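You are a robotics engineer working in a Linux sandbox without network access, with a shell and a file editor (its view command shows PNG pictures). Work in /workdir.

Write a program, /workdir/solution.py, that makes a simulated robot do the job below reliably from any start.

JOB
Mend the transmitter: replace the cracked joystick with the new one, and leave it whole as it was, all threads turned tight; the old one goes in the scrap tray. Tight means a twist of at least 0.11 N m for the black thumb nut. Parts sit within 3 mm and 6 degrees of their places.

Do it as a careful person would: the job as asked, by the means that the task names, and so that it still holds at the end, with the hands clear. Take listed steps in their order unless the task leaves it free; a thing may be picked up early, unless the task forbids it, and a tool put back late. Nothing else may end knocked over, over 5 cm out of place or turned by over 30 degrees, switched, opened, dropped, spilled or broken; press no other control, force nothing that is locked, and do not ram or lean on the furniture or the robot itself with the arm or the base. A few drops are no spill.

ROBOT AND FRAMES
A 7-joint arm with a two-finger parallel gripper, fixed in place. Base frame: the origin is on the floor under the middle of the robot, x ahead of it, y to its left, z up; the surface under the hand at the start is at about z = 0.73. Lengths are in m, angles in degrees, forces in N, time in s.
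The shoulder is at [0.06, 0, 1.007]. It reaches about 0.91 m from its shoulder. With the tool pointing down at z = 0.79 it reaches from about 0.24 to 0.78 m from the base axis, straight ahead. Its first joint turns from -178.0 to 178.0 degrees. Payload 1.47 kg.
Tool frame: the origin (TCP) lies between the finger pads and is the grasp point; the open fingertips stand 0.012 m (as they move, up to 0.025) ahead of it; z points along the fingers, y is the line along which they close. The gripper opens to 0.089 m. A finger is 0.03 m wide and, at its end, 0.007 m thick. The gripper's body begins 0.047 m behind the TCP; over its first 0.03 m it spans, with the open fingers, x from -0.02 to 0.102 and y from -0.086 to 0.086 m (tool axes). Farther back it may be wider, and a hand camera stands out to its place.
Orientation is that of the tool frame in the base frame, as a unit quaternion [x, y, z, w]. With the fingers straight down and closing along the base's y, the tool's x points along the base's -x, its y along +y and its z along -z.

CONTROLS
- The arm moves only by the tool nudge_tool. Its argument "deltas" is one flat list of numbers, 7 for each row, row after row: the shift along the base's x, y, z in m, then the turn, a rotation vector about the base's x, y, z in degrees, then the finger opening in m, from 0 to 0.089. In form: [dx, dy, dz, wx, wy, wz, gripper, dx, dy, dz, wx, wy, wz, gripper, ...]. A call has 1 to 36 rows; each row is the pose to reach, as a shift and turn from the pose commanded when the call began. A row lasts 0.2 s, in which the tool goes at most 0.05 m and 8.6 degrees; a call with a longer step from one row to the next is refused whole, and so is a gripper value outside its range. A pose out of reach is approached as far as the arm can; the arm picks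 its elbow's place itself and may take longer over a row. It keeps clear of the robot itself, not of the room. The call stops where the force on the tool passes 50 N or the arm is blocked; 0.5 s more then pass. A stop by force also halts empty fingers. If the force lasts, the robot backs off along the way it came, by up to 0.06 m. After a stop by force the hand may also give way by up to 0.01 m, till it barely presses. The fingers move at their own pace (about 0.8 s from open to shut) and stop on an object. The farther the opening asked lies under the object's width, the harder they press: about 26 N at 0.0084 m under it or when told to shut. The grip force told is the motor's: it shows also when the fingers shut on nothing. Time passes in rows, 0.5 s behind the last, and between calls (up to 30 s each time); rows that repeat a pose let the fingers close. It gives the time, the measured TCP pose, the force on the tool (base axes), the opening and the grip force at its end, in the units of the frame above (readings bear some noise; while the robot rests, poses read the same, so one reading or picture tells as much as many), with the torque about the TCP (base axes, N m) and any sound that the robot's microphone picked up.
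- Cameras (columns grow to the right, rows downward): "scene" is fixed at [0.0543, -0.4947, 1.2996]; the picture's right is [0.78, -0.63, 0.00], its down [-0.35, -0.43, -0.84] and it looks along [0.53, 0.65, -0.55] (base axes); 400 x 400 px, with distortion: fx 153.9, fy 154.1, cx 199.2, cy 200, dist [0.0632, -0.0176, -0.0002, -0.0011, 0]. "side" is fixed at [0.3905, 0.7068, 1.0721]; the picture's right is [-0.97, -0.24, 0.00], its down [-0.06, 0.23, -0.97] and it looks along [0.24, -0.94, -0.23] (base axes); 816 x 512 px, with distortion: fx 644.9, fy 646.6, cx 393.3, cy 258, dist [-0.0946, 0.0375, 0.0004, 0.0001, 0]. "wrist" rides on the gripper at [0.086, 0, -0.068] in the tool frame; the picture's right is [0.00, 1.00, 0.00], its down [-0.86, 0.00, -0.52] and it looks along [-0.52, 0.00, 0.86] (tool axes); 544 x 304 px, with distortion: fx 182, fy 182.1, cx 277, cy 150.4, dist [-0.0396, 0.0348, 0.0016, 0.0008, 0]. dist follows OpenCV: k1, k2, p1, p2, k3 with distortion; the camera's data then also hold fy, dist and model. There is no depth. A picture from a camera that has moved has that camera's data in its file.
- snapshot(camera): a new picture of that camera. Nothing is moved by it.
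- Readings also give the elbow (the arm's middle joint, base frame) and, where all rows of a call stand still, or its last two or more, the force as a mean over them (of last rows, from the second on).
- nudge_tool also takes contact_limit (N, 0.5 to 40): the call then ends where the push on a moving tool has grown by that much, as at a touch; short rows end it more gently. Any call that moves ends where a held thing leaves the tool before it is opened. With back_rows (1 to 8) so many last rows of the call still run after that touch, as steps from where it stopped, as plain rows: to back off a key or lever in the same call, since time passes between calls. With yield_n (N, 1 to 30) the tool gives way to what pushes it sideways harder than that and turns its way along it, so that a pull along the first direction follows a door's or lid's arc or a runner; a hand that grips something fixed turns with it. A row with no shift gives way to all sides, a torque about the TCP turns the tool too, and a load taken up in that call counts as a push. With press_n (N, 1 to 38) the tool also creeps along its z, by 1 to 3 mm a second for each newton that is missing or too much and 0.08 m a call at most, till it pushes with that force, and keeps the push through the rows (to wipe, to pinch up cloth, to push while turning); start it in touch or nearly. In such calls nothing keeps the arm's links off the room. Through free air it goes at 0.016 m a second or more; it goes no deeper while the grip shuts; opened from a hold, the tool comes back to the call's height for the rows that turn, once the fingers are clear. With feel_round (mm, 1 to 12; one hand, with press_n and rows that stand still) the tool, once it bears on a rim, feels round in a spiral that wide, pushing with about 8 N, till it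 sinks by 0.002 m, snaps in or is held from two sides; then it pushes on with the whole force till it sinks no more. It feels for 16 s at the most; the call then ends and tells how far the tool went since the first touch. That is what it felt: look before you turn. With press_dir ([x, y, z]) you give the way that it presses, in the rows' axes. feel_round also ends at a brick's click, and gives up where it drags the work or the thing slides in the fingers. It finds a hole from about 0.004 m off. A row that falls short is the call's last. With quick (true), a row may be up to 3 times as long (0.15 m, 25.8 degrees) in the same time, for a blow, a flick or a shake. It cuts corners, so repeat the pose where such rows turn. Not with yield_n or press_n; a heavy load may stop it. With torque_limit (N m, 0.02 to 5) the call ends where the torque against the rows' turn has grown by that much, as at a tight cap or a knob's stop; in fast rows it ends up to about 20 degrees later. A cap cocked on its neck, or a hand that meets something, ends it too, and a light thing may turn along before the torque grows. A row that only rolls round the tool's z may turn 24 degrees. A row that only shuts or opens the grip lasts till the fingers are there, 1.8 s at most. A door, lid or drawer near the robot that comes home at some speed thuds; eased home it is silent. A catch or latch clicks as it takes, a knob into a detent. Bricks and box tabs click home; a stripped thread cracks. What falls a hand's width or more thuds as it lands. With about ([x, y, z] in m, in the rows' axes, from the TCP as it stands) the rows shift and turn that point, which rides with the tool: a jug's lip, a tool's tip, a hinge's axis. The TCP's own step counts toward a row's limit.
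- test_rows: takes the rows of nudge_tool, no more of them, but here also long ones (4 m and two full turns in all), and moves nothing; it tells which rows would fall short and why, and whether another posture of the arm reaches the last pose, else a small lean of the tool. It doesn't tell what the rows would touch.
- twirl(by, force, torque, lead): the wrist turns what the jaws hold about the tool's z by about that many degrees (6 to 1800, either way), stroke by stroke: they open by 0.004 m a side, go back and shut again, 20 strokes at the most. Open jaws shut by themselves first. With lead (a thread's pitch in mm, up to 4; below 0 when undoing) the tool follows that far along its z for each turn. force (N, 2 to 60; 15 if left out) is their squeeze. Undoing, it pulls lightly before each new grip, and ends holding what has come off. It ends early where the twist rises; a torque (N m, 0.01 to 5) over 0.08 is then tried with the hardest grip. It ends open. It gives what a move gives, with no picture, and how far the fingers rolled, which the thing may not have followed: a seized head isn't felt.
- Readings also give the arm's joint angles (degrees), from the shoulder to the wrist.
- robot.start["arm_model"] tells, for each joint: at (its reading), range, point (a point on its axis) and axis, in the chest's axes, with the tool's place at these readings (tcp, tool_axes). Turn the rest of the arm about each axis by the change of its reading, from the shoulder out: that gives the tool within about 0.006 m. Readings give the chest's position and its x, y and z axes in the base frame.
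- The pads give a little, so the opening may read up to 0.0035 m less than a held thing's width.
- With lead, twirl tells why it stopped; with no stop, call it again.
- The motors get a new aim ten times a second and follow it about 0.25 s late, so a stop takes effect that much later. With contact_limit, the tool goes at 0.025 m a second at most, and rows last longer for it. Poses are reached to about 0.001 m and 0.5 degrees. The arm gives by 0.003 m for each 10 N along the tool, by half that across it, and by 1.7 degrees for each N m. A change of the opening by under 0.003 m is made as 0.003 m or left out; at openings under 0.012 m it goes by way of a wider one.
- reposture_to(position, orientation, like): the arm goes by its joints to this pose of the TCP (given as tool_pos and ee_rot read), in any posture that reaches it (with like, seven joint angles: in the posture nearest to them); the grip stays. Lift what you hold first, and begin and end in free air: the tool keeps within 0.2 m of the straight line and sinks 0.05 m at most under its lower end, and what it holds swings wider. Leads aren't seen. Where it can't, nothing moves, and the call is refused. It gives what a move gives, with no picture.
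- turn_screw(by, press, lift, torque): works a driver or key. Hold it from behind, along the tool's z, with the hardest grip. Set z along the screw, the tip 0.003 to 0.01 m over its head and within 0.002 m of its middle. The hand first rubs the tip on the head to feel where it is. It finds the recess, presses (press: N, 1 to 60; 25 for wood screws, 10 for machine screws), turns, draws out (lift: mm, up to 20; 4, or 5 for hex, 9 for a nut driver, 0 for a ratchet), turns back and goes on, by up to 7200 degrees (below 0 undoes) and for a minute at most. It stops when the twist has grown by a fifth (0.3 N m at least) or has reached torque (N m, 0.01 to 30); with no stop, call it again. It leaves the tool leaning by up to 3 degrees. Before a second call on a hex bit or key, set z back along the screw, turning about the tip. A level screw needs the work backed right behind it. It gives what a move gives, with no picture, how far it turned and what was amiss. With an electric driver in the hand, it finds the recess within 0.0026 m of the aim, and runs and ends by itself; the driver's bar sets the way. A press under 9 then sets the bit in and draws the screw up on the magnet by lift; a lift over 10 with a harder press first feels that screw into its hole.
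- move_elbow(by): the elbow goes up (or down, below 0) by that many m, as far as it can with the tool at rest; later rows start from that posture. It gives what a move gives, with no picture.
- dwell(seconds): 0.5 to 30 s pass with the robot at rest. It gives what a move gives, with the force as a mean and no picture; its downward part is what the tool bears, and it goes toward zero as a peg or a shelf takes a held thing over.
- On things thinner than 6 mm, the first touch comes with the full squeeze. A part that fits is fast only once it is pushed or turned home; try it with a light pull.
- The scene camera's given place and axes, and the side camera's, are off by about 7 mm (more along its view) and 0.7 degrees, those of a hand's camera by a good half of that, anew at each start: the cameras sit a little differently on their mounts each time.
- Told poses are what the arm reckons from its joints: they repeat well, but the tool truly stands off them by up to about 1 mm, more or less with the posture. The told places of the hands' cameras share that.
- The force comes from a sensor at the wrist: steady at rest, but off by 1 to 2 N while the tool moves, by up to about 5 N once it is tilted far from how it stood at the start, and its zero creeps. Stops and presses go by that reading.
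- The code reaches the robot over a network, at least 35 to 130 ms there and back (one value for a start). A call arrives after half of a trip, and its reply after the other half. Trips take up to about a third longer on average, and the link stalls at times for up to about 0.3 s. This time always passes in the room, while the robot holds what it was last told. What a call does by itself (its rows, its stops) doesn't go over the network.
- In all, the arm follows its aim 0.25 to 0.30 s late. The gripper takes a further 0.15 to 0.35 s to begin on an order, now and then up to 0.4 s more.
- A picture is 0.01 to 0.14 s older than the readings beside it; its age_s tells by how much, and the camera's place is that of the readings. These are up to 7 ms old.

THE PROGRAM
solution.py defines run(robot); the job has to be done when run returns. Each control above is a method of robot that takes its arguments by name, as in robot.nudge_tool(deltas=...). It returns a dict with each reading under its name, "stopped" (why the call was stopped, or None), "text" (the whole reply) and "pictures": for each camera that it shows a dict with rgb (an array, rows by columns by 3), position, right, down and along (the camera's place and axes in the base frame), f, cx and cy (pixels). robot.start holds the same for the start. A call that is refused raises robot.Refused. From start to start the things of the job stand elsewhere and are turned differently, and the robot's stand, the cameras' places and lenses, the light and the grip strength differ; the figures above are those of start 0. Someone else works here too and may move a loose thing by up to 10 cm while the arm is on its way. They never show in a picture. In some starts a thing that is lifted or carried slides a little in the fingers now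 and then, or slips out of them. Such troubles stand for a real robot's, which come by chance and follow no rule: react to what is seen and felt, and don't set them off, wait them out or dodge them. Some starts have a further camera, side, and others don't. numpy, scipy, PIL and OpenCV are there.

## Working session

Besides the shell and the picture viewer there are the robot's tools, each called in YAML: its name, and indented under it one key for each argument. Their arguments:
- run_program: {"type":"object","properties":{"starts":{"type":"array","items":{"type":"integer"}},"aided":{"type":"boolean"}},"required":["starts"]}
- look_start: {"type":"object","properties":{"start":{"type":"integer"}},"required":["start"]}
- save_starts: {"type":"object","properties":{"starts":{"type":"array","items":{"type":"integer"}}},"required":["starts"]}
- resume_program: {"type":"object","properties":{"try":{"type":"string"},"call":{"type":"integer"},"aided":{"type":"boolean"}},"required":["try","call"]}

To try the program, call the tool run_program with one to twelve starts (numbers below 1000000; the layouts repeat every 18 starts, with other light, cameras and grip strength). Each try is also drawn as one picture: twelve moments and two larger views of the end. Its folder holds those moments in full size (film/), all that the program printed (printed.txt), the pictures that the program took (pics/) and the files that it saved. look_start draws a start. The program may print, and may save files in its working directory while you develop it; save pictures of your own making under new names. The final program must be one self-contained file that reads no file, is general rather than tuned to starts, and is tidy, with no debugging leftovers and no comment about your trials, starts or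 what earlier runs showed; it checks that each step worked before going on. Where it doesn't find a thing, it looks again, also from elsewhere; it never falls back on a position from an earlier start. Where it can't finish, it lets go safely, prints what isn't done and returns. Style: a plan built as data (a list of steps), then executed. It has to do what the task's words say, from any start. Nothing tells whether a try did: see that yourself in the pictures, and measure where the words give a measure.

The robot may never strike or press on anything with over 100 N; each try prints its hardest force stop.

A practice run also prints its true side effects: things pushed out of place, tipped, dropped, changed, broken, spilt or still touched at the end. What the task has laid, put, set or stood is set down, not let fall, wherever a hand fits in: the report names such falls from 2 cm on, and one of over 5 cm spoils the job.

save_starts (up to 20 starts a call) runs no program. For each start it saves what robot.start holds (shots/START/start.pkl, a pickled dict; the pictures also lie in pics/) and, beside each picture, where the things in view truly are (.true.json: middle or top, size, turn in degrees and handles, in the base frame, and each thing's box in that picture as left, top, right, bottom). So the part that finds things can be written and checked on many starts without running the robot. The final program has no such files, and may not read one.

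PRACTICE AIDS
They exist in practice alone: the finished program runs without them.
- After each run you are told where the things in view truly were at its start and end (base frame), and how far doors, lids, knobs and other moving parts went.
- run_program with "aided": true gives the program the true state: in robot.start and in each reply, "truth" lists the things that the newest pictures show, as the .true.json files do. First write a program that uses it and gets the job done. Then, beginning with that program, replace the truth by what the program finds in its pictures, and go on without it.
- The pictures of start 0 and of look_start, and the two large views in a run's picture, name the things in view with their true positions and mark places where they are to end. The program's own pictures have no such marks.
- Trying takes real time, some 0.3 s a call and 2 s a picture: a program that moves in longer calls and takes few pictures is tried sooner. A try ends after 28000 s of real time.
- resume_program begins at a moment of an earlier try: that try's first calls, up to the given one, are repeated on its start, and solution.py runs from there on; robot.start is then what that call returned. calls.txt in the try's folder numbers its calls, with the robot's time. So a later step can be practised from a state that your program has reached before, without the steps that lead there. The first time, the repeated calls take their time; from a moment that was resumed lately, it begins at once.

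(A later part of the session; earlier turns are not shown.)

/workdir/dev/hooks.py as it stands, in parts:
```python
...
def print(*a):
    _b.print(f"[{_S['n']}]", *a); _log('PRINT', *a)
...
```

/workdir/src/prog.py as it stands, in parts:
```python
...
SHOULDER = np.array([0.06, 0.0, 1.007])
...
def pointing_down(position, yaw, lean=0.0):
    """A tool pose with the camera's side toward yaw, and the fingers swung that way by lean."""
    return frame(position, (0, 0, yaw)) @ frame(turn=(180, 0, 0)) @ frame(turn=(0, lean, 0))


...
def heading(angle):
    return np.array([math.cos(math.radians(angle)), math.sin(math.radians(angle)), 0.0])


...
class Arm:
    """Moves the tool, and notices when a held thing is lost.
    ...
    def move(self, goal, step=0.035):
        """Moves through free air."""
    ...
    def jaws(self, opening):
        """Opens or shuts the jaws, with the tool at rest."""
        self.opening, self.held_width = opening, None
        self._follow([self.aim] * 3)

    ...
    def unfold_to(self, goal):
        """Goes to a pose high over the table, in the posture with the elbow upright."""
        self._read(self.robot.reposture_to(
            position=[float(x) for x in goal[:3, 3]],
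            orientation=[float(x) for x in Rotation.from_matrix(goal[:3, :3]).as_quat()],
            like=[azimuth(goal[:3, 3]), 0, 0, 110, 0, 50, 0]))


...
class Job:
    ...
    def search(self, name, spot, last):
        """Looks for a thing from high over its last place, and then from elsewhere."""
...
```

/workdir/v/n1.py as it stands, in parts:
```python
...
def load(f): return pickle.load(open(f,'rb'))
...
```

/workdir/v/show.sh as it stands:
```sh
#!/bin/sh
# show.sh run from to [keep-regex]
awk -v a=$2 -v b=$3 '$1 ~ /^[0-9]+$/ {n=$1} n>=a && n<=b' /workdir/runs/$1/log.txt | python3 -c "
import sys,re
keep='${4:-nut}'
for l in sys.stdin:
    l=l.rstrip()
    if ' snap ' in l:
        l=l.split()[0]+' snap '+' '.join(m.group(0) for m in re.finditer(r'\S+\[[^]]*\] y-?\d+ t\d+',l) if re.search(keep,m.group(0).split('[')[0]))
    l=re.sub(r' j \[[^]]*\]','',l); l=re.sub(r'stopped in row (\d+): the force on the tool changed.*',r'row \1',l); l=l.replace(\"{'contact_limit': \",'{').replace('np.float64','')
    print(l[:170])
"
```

```bash
cd /workdir && v/show.sh 022_start8 120 200 'crack' | grep -v '^[0-9]* nudge t' | cut -c1-150 | head -120
```

```text
120 nudge  t529 (564.8 -455.2 795.4 y45.0 t0.0) g 0.0461 F [0.1, 0.0, -0.1] Tz 0.0
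121 nudge {12.0} t532 (564.9 -455.2 817.5 y45.0 t0.0) g 0.0461 F [0.5, 0.2, -0.7] Tz 0.01
122 snap cracked_joy[566, -454, 776] y-135 t0
    check_grip ('old joystick', True, '(1.5 -0.2 0.2 | 0.2 -0.7 -0.1)', '(565.8 -454.1 776.7 y44.9 t0.7)', ([0.72, 0.71, 0.71, 0.71], 13))
    carrying_height 131
123 nudge  t534 (564.5 -455.0 861.7 y45.0 t0.0) g 0.0461 F [0.4, 0.2, -0.9] Tz 0.0
124 nudge  t535 (461.7 -522.6 861.7 y13.6 t0.6) g 0.0461 F [0.5, 0.3, -0.6] Tz 0.01
PRINT DEV DROP old joystick (461.7 -522.6 861.7 y13.6 t0.6)
125 nudge  t537 (461.4 -522.8 861.3 y13.6 t0.6) g 0.058 F [0.3, 0.3, -0.1] Tz 0.01
126 nudge  t539 (461.4 -522.8 861.3 y13.6 t0.6) g 0.0 F [0.4, 0.4, -0.2] Tz 0.0
PRINT trouble: the part slipped out of the fingers
127 nudge  t540 (461.4 -522.8 861.3 y13.6 t0.6) g 0.0079 F [0.4, 0.2, -0.2] Tz 0.01
128 nudge  t541 (461.6 -522.6 865.5 y13.6 t0.6) g 0.0079 F [0.3, 0.1, -0.3] Tz 0.02
== STEP put the cracked joystick in the tray call 128
129 nudge  t544 (462.0 -523.1 879.9 y91.6 t0.3) g 0.0887 F [0.3, 0.3, -0.3] Tz 0.01
130 nudge {4.0} t545 (461.9 -523.1 880.1 y91.5 t0.3) g 0.0887 F [0.4, 0.2, -0.3] Tz 0.01
131 nudge  t546 (461.9 -523.1 880.1 y91.5 t0.3) g 0.0887 F [0.3, 0.1, -0.2] Tz 0.01
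132 snap cracked_joy[442, -578, 730] y147 t90
133 nudge  t549 (462.2 -523.4 879.8 y19.5 t0.1) g 0.0887 F [0.4, 0.0, -0.2] Tz 0.01
134 snap cracked_joy[442, -578, 730] y147 t90
135 nudge  t551 (462.9 -523.3 881.0 y-52.7 t0.3) g 0.0887 F [0.4, 0.2, -0.2] Tz 0.01
136 snap cracked_joy[442, -578, 730] y147 t90
137 nudge  t554 (462.7 -522.9 880.4 y-124.5 t0.1) g 0.0887 F [0.3, 0.0, -0.2] Tz 0.02
138 snap cracked_joy[442, -578, 730] y147 t90
139 nudge  t557 (462.8 -522.9 880.5 y163.4 t0.3) g 0.0887 F [0.4, 0.1, 0.0] Tz 0.01
140 snap cracked_joy[442, -578, 730] y147 t90
    seeds 913
    recognise 0.36 530 (456.8 -554.9 751.5 y-34.3 t88.4) 12s
141 nudge  t570 (443.4 -574.3 865.5 y160.0 t0.2) g 0.0887 F [0.5, 0.2, -0.2] Tz 0.01
142 nudge {4.0} t573 (443.2 -574.0 832.3 y160.0 t0.2) g 0.0887 F [0.3, 0.2, 0.1] Tz 0.01
143 nudge  t574 (443.5 -573.9 833.3 y159.7 t0.0) g 0.0887 F [0.3, 0.2, -0.1] Tz 0.02
144 snap cracked_joy[442, -578, 730] y147 t90
145 nudge  t576 (443.6 -574.8 833.7 y-128.3 t0.2) g 0.0887 F [0.3, 0.1, -0.2] Tz 0.01
146 snap cracked_joy[442, -578, 730] y147 t90
147 nudge  t579 (443.9 -574.6 832.8 y-56.2 t0.2) g 0.0887 F [0.4, 0.2, -0.1] Tz 0.01
148 snap cracked_joy[442, -578, 730] y147 t90
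149 nudge  t582 (443.8 -575.0 833.5 y15.6 t0.3) g 0.0887 F [0.2, 0.1, -0.3] Tz 0.02
150 snap cracked_joy[442, -578, 730] y147 t90
151 nudge  t585 (443.2 -574.6 833.5 y87.7 t0.2) g 0.0887 F [0.5, 0.3, -0.1] Tz 0.01
152 snap cracked_joy[442, -578, 730] y147 t90
    recognise 0.38 797 (456.8 -554.4 753.6 y-32.8 t89.7) 12s
    confirm ('old joystick', False, '(462.6 -522.8 820.5 y13.5 t0.2)')
    recognise 0.37 530 (456.8 -554.9 751.5 y-151.7 t88.2) 12s
153 nudge  t610 (443.2 -574.8 865.6 y87.7 t0.2) g 0.0887 F [0.3, 0.3, -0.2] Tz 0.02
154 nudge  t611 (443.0 -574.9 865.3 y87.7 t0.2) g 0.0887 F [0.4, 0.3, -0.3] Tz 0.01
155 nudge {4.0} t613 (443.0 -575.4 833.4 y87.7 t0.2) g 0.0887 F [0.4, 0.2, 0.1] Tz 0.01
156 nudge  t614 (443.0 -575.2 833.3 y87.7 t0.2) g 0.0887 F [0.2, 0.1, -0.1] Tz 0.01
157 snap cracked_joy[442, -578, 730] y147 t90
158 nudge  t617 (443.4 -575.1 833.2 y15.6 t0.3) g 0.0887 F [0.4, 0.2, -0.2] Tz 0.01
159 snap cracked_joy[442, -578, 730] y147 t90
160 nudge  t620 (444.1 -574.6 833.1 y-56.6 t0.1) g 0.0887 F [0.2, 0.1, -0.3] Tz 0.01
161 snap cracked_joy[442, -578, 730] y147 t90
162 nudge  t622 (443.6 -574.4 833.2 y-128.3 t0.3) g 0.0887 F [0.4, 0.2, -0.3] Tz 0.01
163 snap cracked_joy[442, -578, 730] y147 t90
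164 nudge  t625 (443.4 -574.3 833.2 y159.9 t0.1) g 0.0887 F [0.3, 0.2, -0.2] Tz 0.0
165 snap cracked_joy[442, -578, 730] y147 t90
    recognise 0.41 797 (456.5 -554.5 753.6 y160.5 t89.7) 12s
    confirm ('old joystick', False, '(462.6 -522.8 820.5 y13.5 t0.2)')
    recognise 0.37 530 (456.8 -554.9 751.5 y-151.7 t88.2) 12s
166 nudge  t650 (443.5 -574.7 865.5 y159.9 t0.1) g 0.0887 F [0.3, 0.2, -0.4] Tz 0.02
167 nudge  t651 (443.7 -574.5 865.2 y160.0 t0.1) g 0.0887 F [0.4, 0.1, -0.3] Tz 0.02
168 nudge {4.0} t653 (443.8 -574.6 832.8 y160.0 t0.1) g 0.0887 F [0.3, 0.2, -0.2] Tz 0.02
169 nudge  t654 (443.5 -574.7 832.8 y160.0 t0.1) g 0.0887 F [0.3, 0.2, -0.1] Tz 0.02
170 snap cracked_joy[442, -578, 730] y147 t90
171 nudge  t657 (443.5 -574.6 833.2 y-128.6 t0.3) g 0.0887 F [0.3, 0.2, -0.2] Tz 0.01
172 snap cracked_joy[442, -578, 730] y147 t90
173 nudge  t660 (443.3 -574.5 833.0 y-56.5 t0.2) g 0.0887 F [0.2, 0.2, -0.3] Tz 0.0
174 snap cracked_joy[442, -578, 730] y147 t90
175 nudge  t662 (443.0 -575.0 833.5 y15.6 t0.3) g 0.0887 F [0.4, 0.3, -0.2] Tz 0.01
176 snap cracked_joy[442, -578, 730] y147 t90
177 nudge  t665 (443.4 -574.1 833.1 y87.7 t0.2) g 0.0887 F [0.2, 0.3, -0.2] Tz 0.01
178 snap cracked_joy[442, -578, 730] y147 t90
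    recognise 0.40 797 (456.9 -554.4 753.7 y163.6 t89.7) 11s
    confirm ('old joystick', False, '(462.6 -522.8 820.5 y13.5 t0.2)')
179 nudge  t678 (443.3 -574.8 865.8 y87.6 t0.2) g 0.0887 F [0.2, 0.3, -0.4] Tz 0.02
180 nudge  t682 (233.8 -549.2 1019.6 y-49.1 t16.8) g 0.0887 F [0.4, 0.1, -0.5] Tz -0.01
181 nudge  t684 (191.4 -544.3 1050.6 y-76.5 t20.0) g 0.0887 F [0.3, 0.1, -0.4] Tz -0.01
182 snap cracked_joy[442, -578, 730] y147 t90
183 nudge  t686 (401.6 -443.4 1050.8 y-52.4 t19.9) g 0.0887 F [0.3, 0.2, -0.5] Tz 0.0
184 snap cracked_joy[442, -578, 730] y147 t90
185 nudge  t688 (553.1 -265.9 1050.1 y-28.7 t20.0) g 0.0887 F [0.3, 0.3, -0.5] Tz -0.01
186 snap cracked_joy[442, -578, 730] y147 t90
    seeds 2869
    recognise 0.37 239 (454.8 -555.4 782.9 y-135.3 t142.6) 7s
187 nudge  t700 (464.0 -517.2 896.8 y-171.5 t3.1) g 0.0887 F [0.3, 0.2, 0.0] Tz 0.01
188 nudge  t701 (445.6 -567.0 865.0 y160.2 t0.5) g 0.0887 F [0.2, 0.4, -0.3] Tz 0.02
189 nudge {4.0} t703 (446.1 -567.1 845.0 y160.3 t0.2) g 0.0887 F [0.4, 0.3, -0.2] Tz 0.02
190 nudge  t704 (445.9 -567.2 845.1 y160.3 t0.2) g 0.0887 F [0.3, 0.3, -0.3] Tz 0.02
191 snap cracked_joy[442, -578, 730] y147 t90
192 nudge  t707 (445.9 -567.3 845.0 y-127.9 t0.1) g 0.0887 F [0.4, 0.1, -0.1] Tz 0.02
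193 snap cracked_joy[442, -578, 730] y147 t90
194 nudge  t710 (445.6 -566.0 844.9 y-55.5 t0.1) g 0.0887 F [0.2, 0.3, -0.3] Tz 0.01
195 snap cracked_joy[442, -578, 730] y147 t90
196 nudge  t712 (445.5 -566.5 845.2 y16.4 t0.4) g 0.0887 F [0.3, 0.2, -0.4] Tz 0.01
197 snap cracked_joy[442, -578, 730] y147 t90
198 nudge  t715 (445.6 -566.2 844.7 y88.1 t0.1) g 0.0887 F [0.5, 0.1, -0.4] Tz 0.02
199 snap cracked_joy[442, -578, 730] y147 t90
    recognise 0.27 400 (458.9 -557.2 786.1 y-133.0 t135.9) 12s
    confirm ('old joystick', False, '(462.6 -522.8 820.5 y13.5 t0.2)')
    recognise 0.36 239 (454.5 -555.5 782.7 y-134.6 t143.7) 7s
200 nudge  t735 (445.3 -566.6 865.3 y88.1 t0.1) g 0.0887 F [0.2, 0.0, -0.4] Tz 0.02
```

```bash
cd /workdir && v/show.sh 022_start8 200 390 'crack' | grep 'recog\|confirm\|best_grasp\|PRINT\|STEP' | cut -c1-150; v/show.sh 022_start8 318 384 'crack' | grep -v 'snap' | tail -42 | cut -c1-170; python - <<'EOF'
import pickle,numpy as np
from PIL import Image
ims=[pickle.load(open('runs/022_start8/p%03d.pkl'%n,'rb'))['pic']['rgb'][40:260,150:400] for n in (144,146,148,150,152,132)]
Image.fromarray(np.vstack([np.hstack(ims[:3]),np.hstack(ims[3:])]).astype('uint8')).resize((1500,880),Image.LANCZOS).save('a.png')
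EOF
```

```text
    recognise 0.25 398 (456.1 -562.0 776.8 y-44.0 t161.7) 11s
    confirm ('old joystick', False, '(462.6 -522.8 820.5 y13.5 t0.2)')
    recognise 0.38 239 (454.6 -555.6 782.7 y-134.5 t143.5) 7s
    recognise 0.24 399 (458.3 -561.4 781.7 y46.8 t149.7) 11s
    confirm ('old joystick', False, '(462.6 -522.8 820.5 y13.5 t0.2)')
    recognise 0.50 145 (338.7 -357.6 743.4 y144.7 t145.1) 6s
    recognise 0.24 399 (329.6 -363.3 748.9 y-135.6 t176.8) 10s
    confirm ('old joystick', False, '(462.6 -522.8 820.5 y13.5 t0.2)')
    recognise 0.46 126 (353.8 -364.5 733.9 y-92.2 t83.4) 6s
    recognise 0.24 397 (327.1 -347.3 752.0 y-128.5 t136.4) 9s
    confirm ('old joystick', False, '(462.6 -522.8 820.5 y13.5 t0.2)')
    recognise 0.50 127 (355.0 -363.7 734.5 y91.7 t78.9) 6s
    recognise 0.27 400 (350.4 -373.2 751.5 y-146.4 t124.7) 9s
    confirm ('old joystick', False, '(462.6 -522.8 820.5 y13.5 t0.2)')
    recognise 0.42 574 (457.5 -554.2 753.0 y162.3 t89.8) 6s
    recognise 0.40 797 (456.9 -554.0 753.1 y162.3 t89.8) 9s
    confirm ('old joystick', False, '(462.6 -522.8 820.5 y13.5 t0.2)')
    recognise 0.40 574 (457.2 -554.2 753.5 y-17.4 t89.8) 6s
    recognise 0.39 797 (456.9 -554.2 753.8 y-47.8 t90.1) 10s
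    confirm ('old joystick', False, '(462.6 -522.8 820.5 y13.5 t0.2)')
    recognise 0.40 574 (455.1 -553.7 755.3 y146.4 t90.1) 5s
    recognise 0.42 796 (456.7 -554.3 753.9 y147.7 t89.7) 10s
    confirm ('old joystick', True, '(456.7 -554.3 753.9 y147.7 t89.7)')
    best_grasp ('old joystick', 90, 'pitch', 90, 'cost 5.5', '(443.6 -576.6 775.0 y-122.3 t2.3)', 'clr 1.2')
PRINT DEV DROP old joystick (299.0 -462.3 847.5 y-66.4 t65.7)
PRINT trouble: the part slipped out of the fingers
== STEP put the cracked joystick in the tray call 332
    recognise 0.51 711 (283.3 -432.2 753.3 y128.2 t90.1) 10s
    recognise 0.53 797 (283.2 -432.5 752.6 y-53.0 t89.7) 9s
    confirm ('old joystick', True, '(283.2 -432.5 752.6 y-53.0 t89.7)')
    best_grasp ('old joystick', 270, 'pitch', 70, 'cost 3.3', '(263.8 -447.2 764.9 y-142.9 t19.7)', 'clr 9.9')
PRINT trouble: row 1 steps farther than a row can; nothing moved
PRINT trouble: the old joystick came to rest on something
PRINT trouble: the arm stopped: it fell short
PRINT trouble: the arm stopped: it fell short
== STEP put the cracked joystick in the tray call 383
367 nudge  t1125 (287.8 -453.6 839.0 y-69.9 t61.8) g 0.0461 F [-0.1, -0.2, -1.1] Tz 0.04
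368 nudge  t1126 (289.1 -454.2 840.0 y-63.5 t69.4) g 0.0461 F [0.1, -0.2, -1.6] Tz 0.03
370 nudge {4.0} t1127 (290.2 -454.6 832.7 y-64.1 t68.7) g 0.0461 F [0.1, -0.2, -1.1] Tz 0.02
371 nudge {3.0} t1130 (291.6 -454.3 824.4 y-63.9 t68.3) g 0.0461 F [0.0, -0.1, -1.2] Tz 0.02
372 nudge {3.0} t1130 (292.3 -454.6 820.9 y-63.6 t68.2) g 0.0461 F [0.1, -0.2, -1.2] Tz 0.02
PRINT trouble: row 1 steps farther than a row can; nothing moved
    free_place (295.0 -465.0 730.3 y-63.2 t0.0)
    carrying_height 92
374 nudge  t1132 (292.2 -454.4 821.9 y-63.6 t68.2) g 0.0461 F [-0.1, -0.5, -1.2] Tz 0.06
375 nudge  t1132 (292.2 -453.9 823.6 y-63.8 t68.2) g 0.0461 F [0.1, -0.4, -1.3] Tz 0.03
377 nudge {4.0} t1134 (293.1 -453.3 819.0 y-63.8 t68.2) g 0.0461 F [0.1, -0.1, -1.1] Tz 0.03
378 nudge {3.0} t1138 (294.6 -453.0 800.4 y-62.9 t68.4) g 0.0461 F [0.2, 0.0, -1.1] Tz -0.01
379 nudge {3.0} t1139 (295.1 -452.2 791.8 y-63.3 t68.9) g 0.0461 F [0.2, -0.1, -1.1] Tz 0.01
    lower 37.1
PRINT trouble: the old joystick came to rest on something
    free_place (210.0 -515.0 730.3 y-73.8 t0.0)
    carrying_height 91
380 nudge  t1140 (295.2 -452.0 820.9 y-63.3 t68.9) g 0.0461 F [0.2, -0.2, -1.4] Tz 0.02
381 nudge  t1141 (252.0 -476.9 821.7 y-69.0 t69.4) g 0.0461 F [0.2, -0.2, -1.2] Tz 0.0
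PRINT trouble: the arm stopped: it fell short
    free_place (210.0 -515.0 730.3 y-73.8 t0.0)
    carrying_height 91
382 nudge  t1142 (252.4 -476.6 821.8 y-68.5 t69.4) g 0.0461 F [0.3, 0.0, -1.1] Tz -0.02
383 nudge  t1143 (239.3 -485.6 821.7 y-70.6 t69.3) g 0.0461 F [0.3, -0.1, -1.1] Tz -0.01
PRINT trouble: the arm stopped: it fell short
== STEP put the cracked joystick in the tray call 383
Traceback (most recent call last):
  File "solution.py", line 1576, in run
    try: _run0(_Spy(robot))
         ~~~~~^^^^^^^^^^^^^
  File "solution.py", line 1498, in run
    if attempt(robot, action, job, *arguments):
       ~~~~~~~^^^^^^^^^^^^^^^^^^^^^^^^^^^^^^^^
  File "solution.py", line 1487, in attempt
    action(*arguments)
    ~~~~~~^^^^^^^^^^^^
  File "solution.py", line 1568, in g
    _pickle.dump({k: v for k, v in job.__dict__.items() if k not in ('arm', 'overviews', 'map', 'parts', 'taken')} | {'parts': {n: {k: v for k, v in p.__dict__.items() if
    ~~~~~~~~~~~~^^^^^^^^^^^^^^^^^^^^^^^^^^^^^^^^^^^^^^^^^^^^^^^^^^^^^^^^^^^^^^^^^^^^^^^^^^^^^^^^^^^^^^^^^^^^^^^^^^^^^^^^^^^^^^^^^^^^^^^^^^^^^^^^^^^^^^^^^^^^^^^^^^^^^^^^^^
_pickle.PicklingError: Can't pickle <class '<run_path>.Block'>: import of module '<run_path>' failed

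cpu 259.680788532
```

View /workdir/a.png

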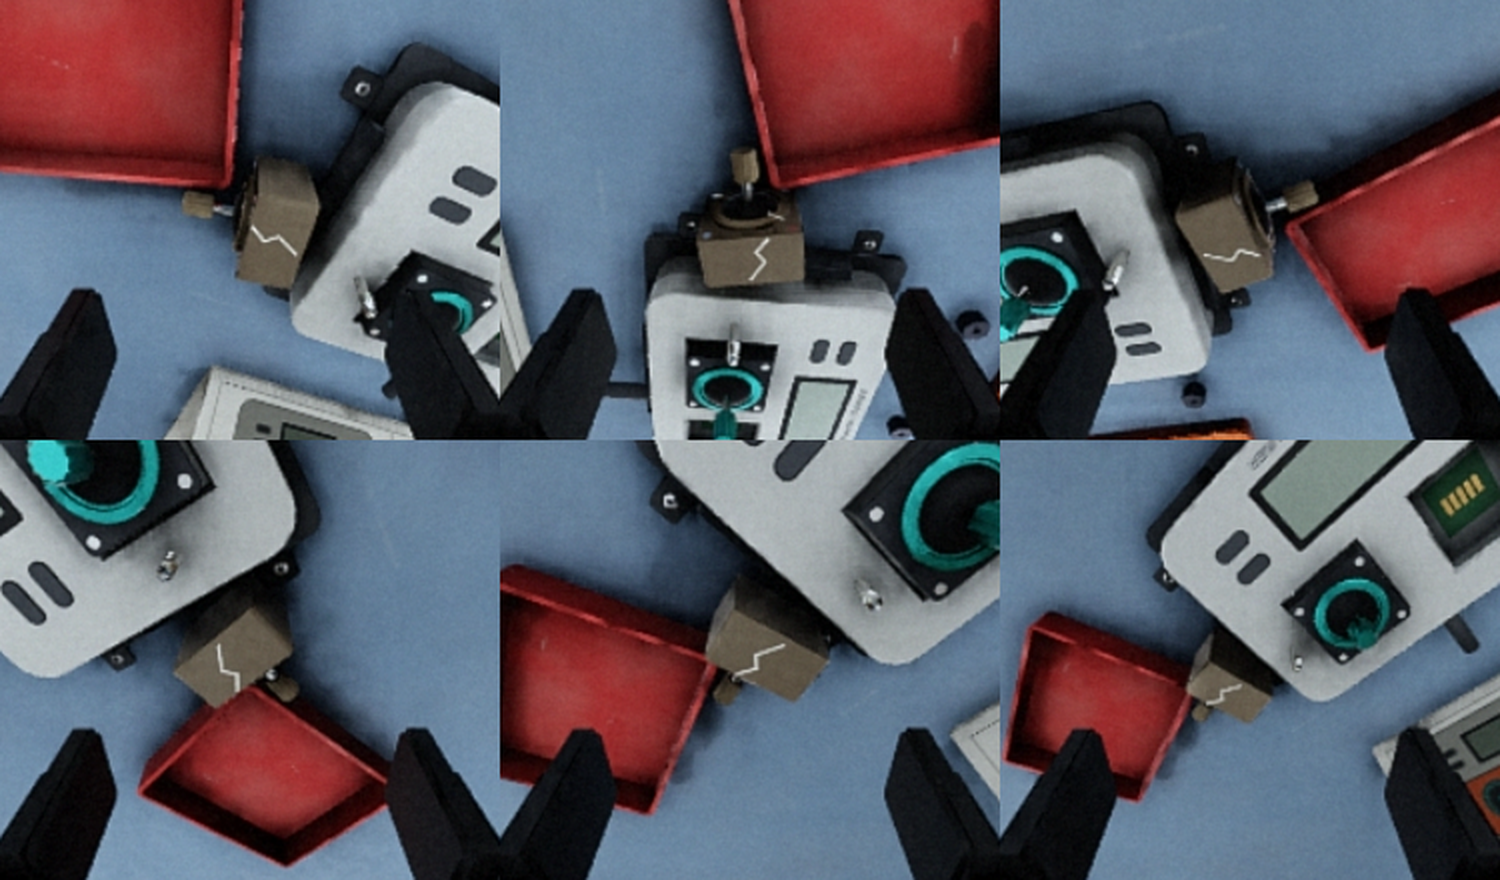

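```bash
cd /workdir && grep -E '^(32[4-9]|36[2-9]|37[0-9]|38[0-3]) nudge' runs/022_start8/log.txt | sed 's/ F \[.*Tz [-0-9.]*//; s/{.*}//' | cut -c1-200; python - <<'EOF'
import pickle
d=pickle.load(open('shots/12/start.pkl','rb')); m=d['arm_model']
print(m if not isinstance(m,dict) else {k:(v if k!='joints' else '') for k,v in m.items()})
for j in m['joints']: print(j)
EOF
grep -v '^$' runs/022_start8/calls.txt | sed -n '371,373p' | cut -c1-300
```

```text
325 nudge  t1035 (444.3 -577.1 776.7 y-122.3 t2.1) g 0.0464 j [-83, 87, 88, 49, -87, 92, 88]   
326 nudge  t1038 (443.6 -576.7 796.9 y-122.4 t2.3) g 0.0464 j [-83, 85, 88, 49, -85, 94, 88]   
327 nudge  t1039 (443.6 -576.5 847.9 y-122.4 t2.3) g 0.0464 j [-81, 80, 88, 45, -82, 98, 87]   
328 nudge  t1043 (299.0 -462.3 847.5 y-66.4 t65.7) g 0.0464 j [-152, 71, 78, 147, -165, 55, 101]   
329 nudge  t1044 (299.0 -462.5 847.4 y-66.4 t65.7) g 0.058 j [-152, 71, 78, 147, -165, 55, 101]   
362 nudge  t1114 (263.4 -447.4 764.6 y-143.0 t19.7) g 0.0599 j [-134, 59, 68, 115, -45, 54, 99]   
364 nudge  t1116 (263.3 -447.4 764.8 y-143.0 t19.8) g 0.0461 j [-134, 59, 68, 115, -45, 54, 99]   
365 nudge  t1119 (263.8 -447.0 786.8 y-143.0 t19.8) g 0.0461 j [-136, 58, 71, 115, -43, 56, 99]   
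366 nudge  t1120 (263.9 -446.9 839.3 y-142.9 t19.8) g 0.0461 j [-139, 54, 78, 114, -39, 62, 99]   
367 nudge  t1125 (287.8 -453.6 839.0 y-69.9 t61.8) g 0.0461 j [-141, 35, 75, 146, -158, 46, 134]   
368 nudge  t1126 (289.1 -454.2 840.0 y-63.5 t69.4) g 0.0461 j [-153, 66, 75, 149, -175, 51, 111]   
370 nudge  t1127 (290.2 -454.6 832.7 y-64.1 t68.7) g 0.0461 j [-153, 68, 74, 148, -175, 52, 109]   
371 nudge  t1130 (291.6 -454.3 824.4 y-63.9 t68.3) g 0.0461 j [-147, 56, 72, 148, -175, 52, 122]   
372 nudge  t1130 (292.3 -454.6 820.9 y-63.6 t68.2) g 0.0461 j [-143, 49, 70, 147, -175, 52, 129]   
374 nudge  t1132 (292.2 -454.4 821.9 y-63.6 t68.2) g 0.0461 j [-143, 49, 70, 147, -175, 52, 129]   
375 nudge  t1132 (292.2 -453.9 823.6 y-63.8 t68.2) g 0.0461 j [-145, 52, 71, 148, -175, 52, 125]   
377 nudge  t1134 (293.1 -453.3 819.0 y-63.8 t68.2) g 0.0461 j [-140, 45, 68, 147, -176, 52, 134]   
378 nudge  t1138 (294.6 -453.0 800.4 y-62.9 t68.4) g 0.0461 j [-70, 18, 8, 146, -175, 53, 175]   
379 nudge  t1139 (295.1 -452.2 791.8 y-63.3 t68.9) g 0.0461 j [-70, 20, 8, 146, -176, 55, 176]   
380 nudge  t1140 (295.2 -452.0 820.9 y-63.3 t68.9) g 0.0461 j [-70, 14, 8, 147, -175, 50, 176]   
381 nudge  t1141 (252.0 -476.9 821.7 y-69.0 t69.4) g 0.0461 j [-75, 15, 8, 146, -176, 50, 176]   
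382 nudge  t1142 (252.4 -476.6 821.8 y-68.5 t69.4) g 0.0461 j [-75, 15, 8, 146, -176, 50, 176]   
383 nudge  t1143 (239.3 -485.6 821.7 y-70.6 t69.3) g 0.0461 j [-76, 15, 7, 146, -176, 50, 176]   
{'at': [-100.52, -46.89, 62.13, 118.77, 40.23, 88.27, 130.28], 'range': [[-175.0, 175.0], [-116.0, 118.0], [-175.0, 175.0], [-3.0, 181.0], [-175.0, 175.0], [-95.0, 178.0], [-175.0, 175.0]], 'point': [[0.06, 0.0, 0.0], [0.06, 0.0, 0.0], [0.099, 0.2103, 0.2002], [0.1416, 0.1853, 0.2182], [0.4024, -0.0447, 0.2671], [0.4024, -0.0447, 0.2671], [0.4516, -0.1027, 0.1701]], 'axis': [[0.0, 0.0, 1.0], [0.9832, -0.1825, 0.0], [0.1333, 0.7178, 0.6834], [0.5698, 0.5087, -0.6454], [0.6466, -0.7622, -0.0299], [0.7626, 0.6469, 0.0002], [0.0003, -0.0001, -1.0]], 'slides': [False, False, False, False, False, False, False], 'tcp': [0.4516, -0.1027, 0.0203], 'tool_axes': [[-1.0, -0.0004, -0.0003], [-0.0004, 1.0, -0.0001], [0.0003, -0.0001, -1.0]]}
371 1129.8 s nudge_tool
372 1130.5 s nudge_tool
373 1131.6 s nudge_toolTraceback (most recent call last):
  File "<stdin>", line 4, in <module>
KeyError: 'joints'
```

```bash
cd /workdir && cat > dev/x3.py <<'EOF'

def run(robot):
    arm = Arm(robot)
    arm.jaws(0.05)
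    az = 0
    for r in (0.36, 0.45, 0.56):
        for rel in (60, 90, 120, -60, -90, -120):
            arm.unfold_to(pointing_down((*(SHOULDER + 0.45 * heading(az))[:2], 1.0), az))
            p = SHOULDER + r * heading(az)
            try:
                arm.move(pointing_down((*p[:2], 0.95), az + (100 if rel * r > 40 else -60)))
                arm.move(pointing_down((*p[:2], 0.95), az + rel, 70))
                j = [round(x) for x in arm.reply['joint angles']]
                t = robot.test_rows(deltas=[float(x) for k in range(1, 6) for x in (0, 0, -0.04 * k, 0, 0, 0, 0.05)])['text']
                e = arm.reply['elbow']
                arm.move(pointing_down((*p[:2], 0.95), az))
                print(r, rel, j, 'elbow z %.2f' % e[2], t[:70].replace('\n', ' '), 'back', [round(x) for x in arm.reply['joint angles']])
            except Exception as e:
                print(r, rel, 'FAIL', e, [round(x) for x in arm.reply['joint angles']])
EOF
cat src/prog.py dev/x3.py > solution.py
```

```text
(no output)
```

run_program:
  starts: [1]
  aided: true

```text
start 1: the program ran to its end; ended at 248 s after 107 calls; force stops 0; side effects: none; picture: runs/023_start1/film.png
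truly, at the start (base frame, m): new joystick middle [0.596, -0.192, 0.758], turned 15.0 degrees; joystick middle [0.441, -0.509, 0.782], turned -135.0 degrees; orange face plate middle [0.468, -0.482, 0.785], turned -135.0 degrees; black thumb nut middle [0.521, -0.429, 0.789], turned -135.0 degrees; black thumb nut middle [0.415, -0.535, 0.789], turned -135.0 degrees; cracked joystick middle [0.495, -0.455, 0.782], turned -135.0 degrees; scrap tray inside top [0.293, -0.672, 0.733], turned -122.0 degrees
truly, at the end (base frame, m): new joystick middle [0.596, -0.192, 0.758], turned 15.0 degrees; joystick middle [0.441, -0.509, 0.782], turned -135.0 degrees; orange face plate middle [0.468, -0.482, 0.785], turned -135.0 degrees; black thumb nut middle [0.521, -0.429, 0.789], turned -135.0 degrees; black thumb nut middle [0.415, -0.535, 0.789], turned -135.0 degrees; cracked joystick middle [0.495, -0.455, 0.782], turned -135.0 degrees; scrap tray inside top [0.293, -0.672, 0.733], turned -122.0 degrees
0.36 60 [46, -82, -88, 159, -20, 36, -74] elbow z 1.05 every row is in reach back [26, -22, -24, 140, -10, 61, 9]
0.36 90 [67, -77, -89, 135, -9, 67, -91] elbow z 1.07 every row is in reach back [23, -22, -22, 140, -9, 61, 8]
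0.36 120 [0, 26, -29, 105, 41, 118, -159] elbow z 1.25 every row is in reach back [-23, -22, 21, 140, 9, 61, -8]
0.36 -60 [-28, -28, 62, 155, -58, 58, 131] elbow z 1.28 every row is in reach back [28, -22, -26, 140, -11, 61, 9]
0.36 -90 [-16, 12, 52, 129, -57, 103, 150] elbow z 1.29 every row is in reach back [21, -21, -20, 140, -8, 61, 6]
0.36 -120 [-6, 28, 36, 105, -43, 120, 160] elbow z 1.25 every row is in reach back [18, -21, -17, 140, -7, 61, 6]
0.45 60 [68, -79, -91, 145, -18, 29, -73] elbow z 1.06 every row is in reach back [45, -4, -44, 123, -3, 60, 2]
0.45 90 [-16, 20, -14, 113, 59, 98, -141] elbow z 1.26 every row is in reach back [-19, -3, 19, 123, 1, 60, 0]
0.45 120 [-18, 38, -5, 83, 43, 118, -145] elbow z 1.20 every row is in reach back [-16, -3, 16, 123, 0, 60, 0]
0.45 -60 [3, 1, 25, 139, -79, 74, 138] elbow z 1.30 every row is in reach back [21, -3, -21, 123, -1, 60, 1]
0.45 -90 [13, 20, 16, 113, -60, 99, 141] elbow z 1.26 every row is in reach back [17, -3, -16, 123, -1, 60, 1]
0.45 -120 [16, 39, 7, 82, -44, 119, 146] elbow z 1.20 every row is in reach back [13, -3, -13, 123, -1, 60, 1]
0.56 60 [-20, 17, -1, 118, 82, 70, -132] elbow z 1.27 every row is in reach back [3, 18, -3, 96, 1, 66, -1]
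0.56 90 [-33, 38, 13, 88, 54, 92, -128] elbow z 1.21 every row is in reach back [-3, 18, 4, 97, -1, 65, 1]
0.56 120 [-30, 81, 66, 23, -1, 125, -107] elbow z 1.03 would fall short: row 1, 3, 4, 5 (row 1: the arm is stretched; short b back [-36, 24, 44, 96, -17, 68, 12]
0.56 -60 [29, 18, -9, 118, -79, 68, 131] elbow z 1.27 every row is in reach back [5, 18, -6, 97, 2, 65, -2]
0.56 -90 [33, 38, -14, 88, -54, 92, 128] elbow z 1.21 every row is in reach back [4, 18, -4, 96, 1, 66, -1]
0.56 -120 [26, 77, -35, 22, -26, 127, 114] elbow z 1.03 would fall short: row 4, 5 (row 4: the arm is stretched; short by 0.01 back [14, 19, -17, 96, 6, 66, -4]
```

```bash
cd /workdir && for r in 022_start3 017_start3 018_start3 022_start1; do echo $r; awk '/STEP tighten/{f=1} f' runs/$r/log.txt | python -c "
import sys,re
o=[]
for l in sys.stdin:
    if 'STEP' in l: o.append('\n')
    m=re.search(r' g (\S+) F.*Tz (\S+)',l)
    if m and float(m[1])<0.0195: o.append('%d/%.1f'%(round(float(m[2])*100),float(m[1])*1e3))
print(' '.join(o))"; done; grep twirl runs/022_start3/log.txt | tail -6 | sed 's/ j \[[^]]*\]//' | cut -c1-260; grep -h "holds against" runs/*/printed.txt | awk '{print $(NF-2)}' | sort | uniq -c | tr '\n' ' '
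```

```text
022_start3

 -5/17.6 -5/17.3 -9/16.6 10/16.6 14/16.6 13/17.3 12/17.6 11/17.6 4/17.9 3/17.9 5/17.9 2/17.6 -2/17.6 -7/17.3 -4/16.6 6/16.6 16/17.3 12/17.6 10/17.6 13/17.9 5/17.9 3/17.9 3/17.9 0/17.6 -3/17.6 -10/17.3 3/16.6 13/16.6 10/17.3 
 -1/17.9 8/17.9 4/17.9 3/17.9 -5/17.6 -8/17.3 -8/16.6 10/16.6 17/16.6 12/17.3 8/17.6 6/17.6 7/17.9 5/17.9 3/17.9 0/17.6 -3/17.6 -7/17.3 -5/16.6 10/16.6 13/17.3 13/17.6 10/17.6 6/17.9 7/17.9 5/17.9 -2/17.9 0/17.6 -3/17.6 

017_start3

 -2/17.9 5/17.9 1/17.6 -6/17.3 -6/17.3 6/16.3 12/16.6 19/16.6 16/17.3 14/17.3 11/17.6 13/17.9 6/17.9 8/17.9 5/17.9 3/17.6 -2/17.6 -4/17.3 1/16.6 16/16.6 18/17.3 15/17.6 14/17.6 8/17.9 6/17.9 3/17.9 0/17.9 -4/17.6 -4/17.3 
 1/17.9 4/17.9 5/17.9 1/17.6 -4/17.6 -7/17.3 -3/16.6 14/16.6 19/17.3 15/17.3 16/17.6 7/17.6 5/17.9 6/17.9 5/17.9 2/17.6 -7/17.6 -6/17.3 0/16.6 16/16.6 15/17.3 14/17.6 10/17.6 8/17.9 6/17.9 5/17.9 4/17.9 -1/17.6 -5/17.3 

018_start3

022_start1

 -4/18.0 2/17.6 -5/17.6 -4/17.2 -1/16.8 8/16.8 14/16.8 21/16.8 22/16.8 24/17.2 15/17.6 14/17.6 13/18.0 11/18.0 12/18.0 5/18.0 4/17.6 -4/17.6 -5/17.2 2/16.8 18/16.8 24/17.2 13/17.6 15/17.6 11/18.0 9/18.0 10/18.0 6/18.0 0/17.6 
 0/17.2 16/17.6 18/17.6 12/18.0 13/18.0 10/18.0 3/18.0 3/17.6 -2/17.6 -9/17.2 9/16.8 21/16.8 24/17.2 18/17.6 15/17.6 15/18.0 8/18.0 9/18.0 6/18.0 3/17.6 -1/17.6 -4/17.2 0/16.8 14/16.8 20/17.2 14/17.6 14/17.6 15/18.0 8/18.0 

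325 twirl {'by': 900, 'force': 15, 'lead': 0.8, 'torque': 0.15} t1047 (627.1 -323.5 812.4 y-4.6 t0.6) g 0.0259 F [0.6, 0.1, -0.3] Tz 0.01 900.0  
327 twirl {'by': 900, 'force': 15, 'lead': 0.8, 'torque': 0.15} t1107 (628.3 -323.1 811.4 y-5.5 t0.5) g 0.0256 F [1.1, 1.2, 2.2] Tz -0.02 900.0  
329 twirl {'by': 900, 'force': 15, 'lead': 0.8, 'torque': 0.15} t1144 (627.4 -323.5 810.7 y27.7 t0.3) g 0.0259 F [0.7, 0.2, -0.4] Tz 0.0 382.0 STOP the twist at the wrist rose to the torque asked for 
390 twirl {'by': 900, 'force': 15, 'lead': 0.8, 'torque': 0.15} t1304 (522.1 -428.9 812.2 y-18.5 t0.2) g 0.0259 F [0.6, -0.4, -0.2] Tz -0.01 900.0  
392 twirl {'by': 900, 'force': 15, 'lead': 0.8, 'torque': 0.15} t1365 (521.2 -429.1 811.6 y-17.8 t0.5) g 0.0259 F [0.3, -0.6, -0.2] Tz -0.02 900.0  
394 twirl {'by': 900, 'force': 15, 'lead': 0.8, 'torque': 0.15} t1401 (520.7 -429.8 812.2 y-0.3 t0.7) g 0.0259 F [0.3, -0.7, -0.5] Tz -0.02 392.0 STOP the twist at the wrist rose to the torque asked for 
      1 0.04       1 0.05       2 0.06       1 0.08       2 0.09       3 0.10       1 0.11       2 0.12       1 0.13       2 0.14       2 0.15       2 0.16       1 0.17       1 0.19       5 0.20       6 0.21       4 0.22       5 0.23       6 0.24       3 0.25       1 0.26       1 0.27 awk: fatal: cannot open file `runs/018_start3/log.txt' for reading: No such file or directory
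```

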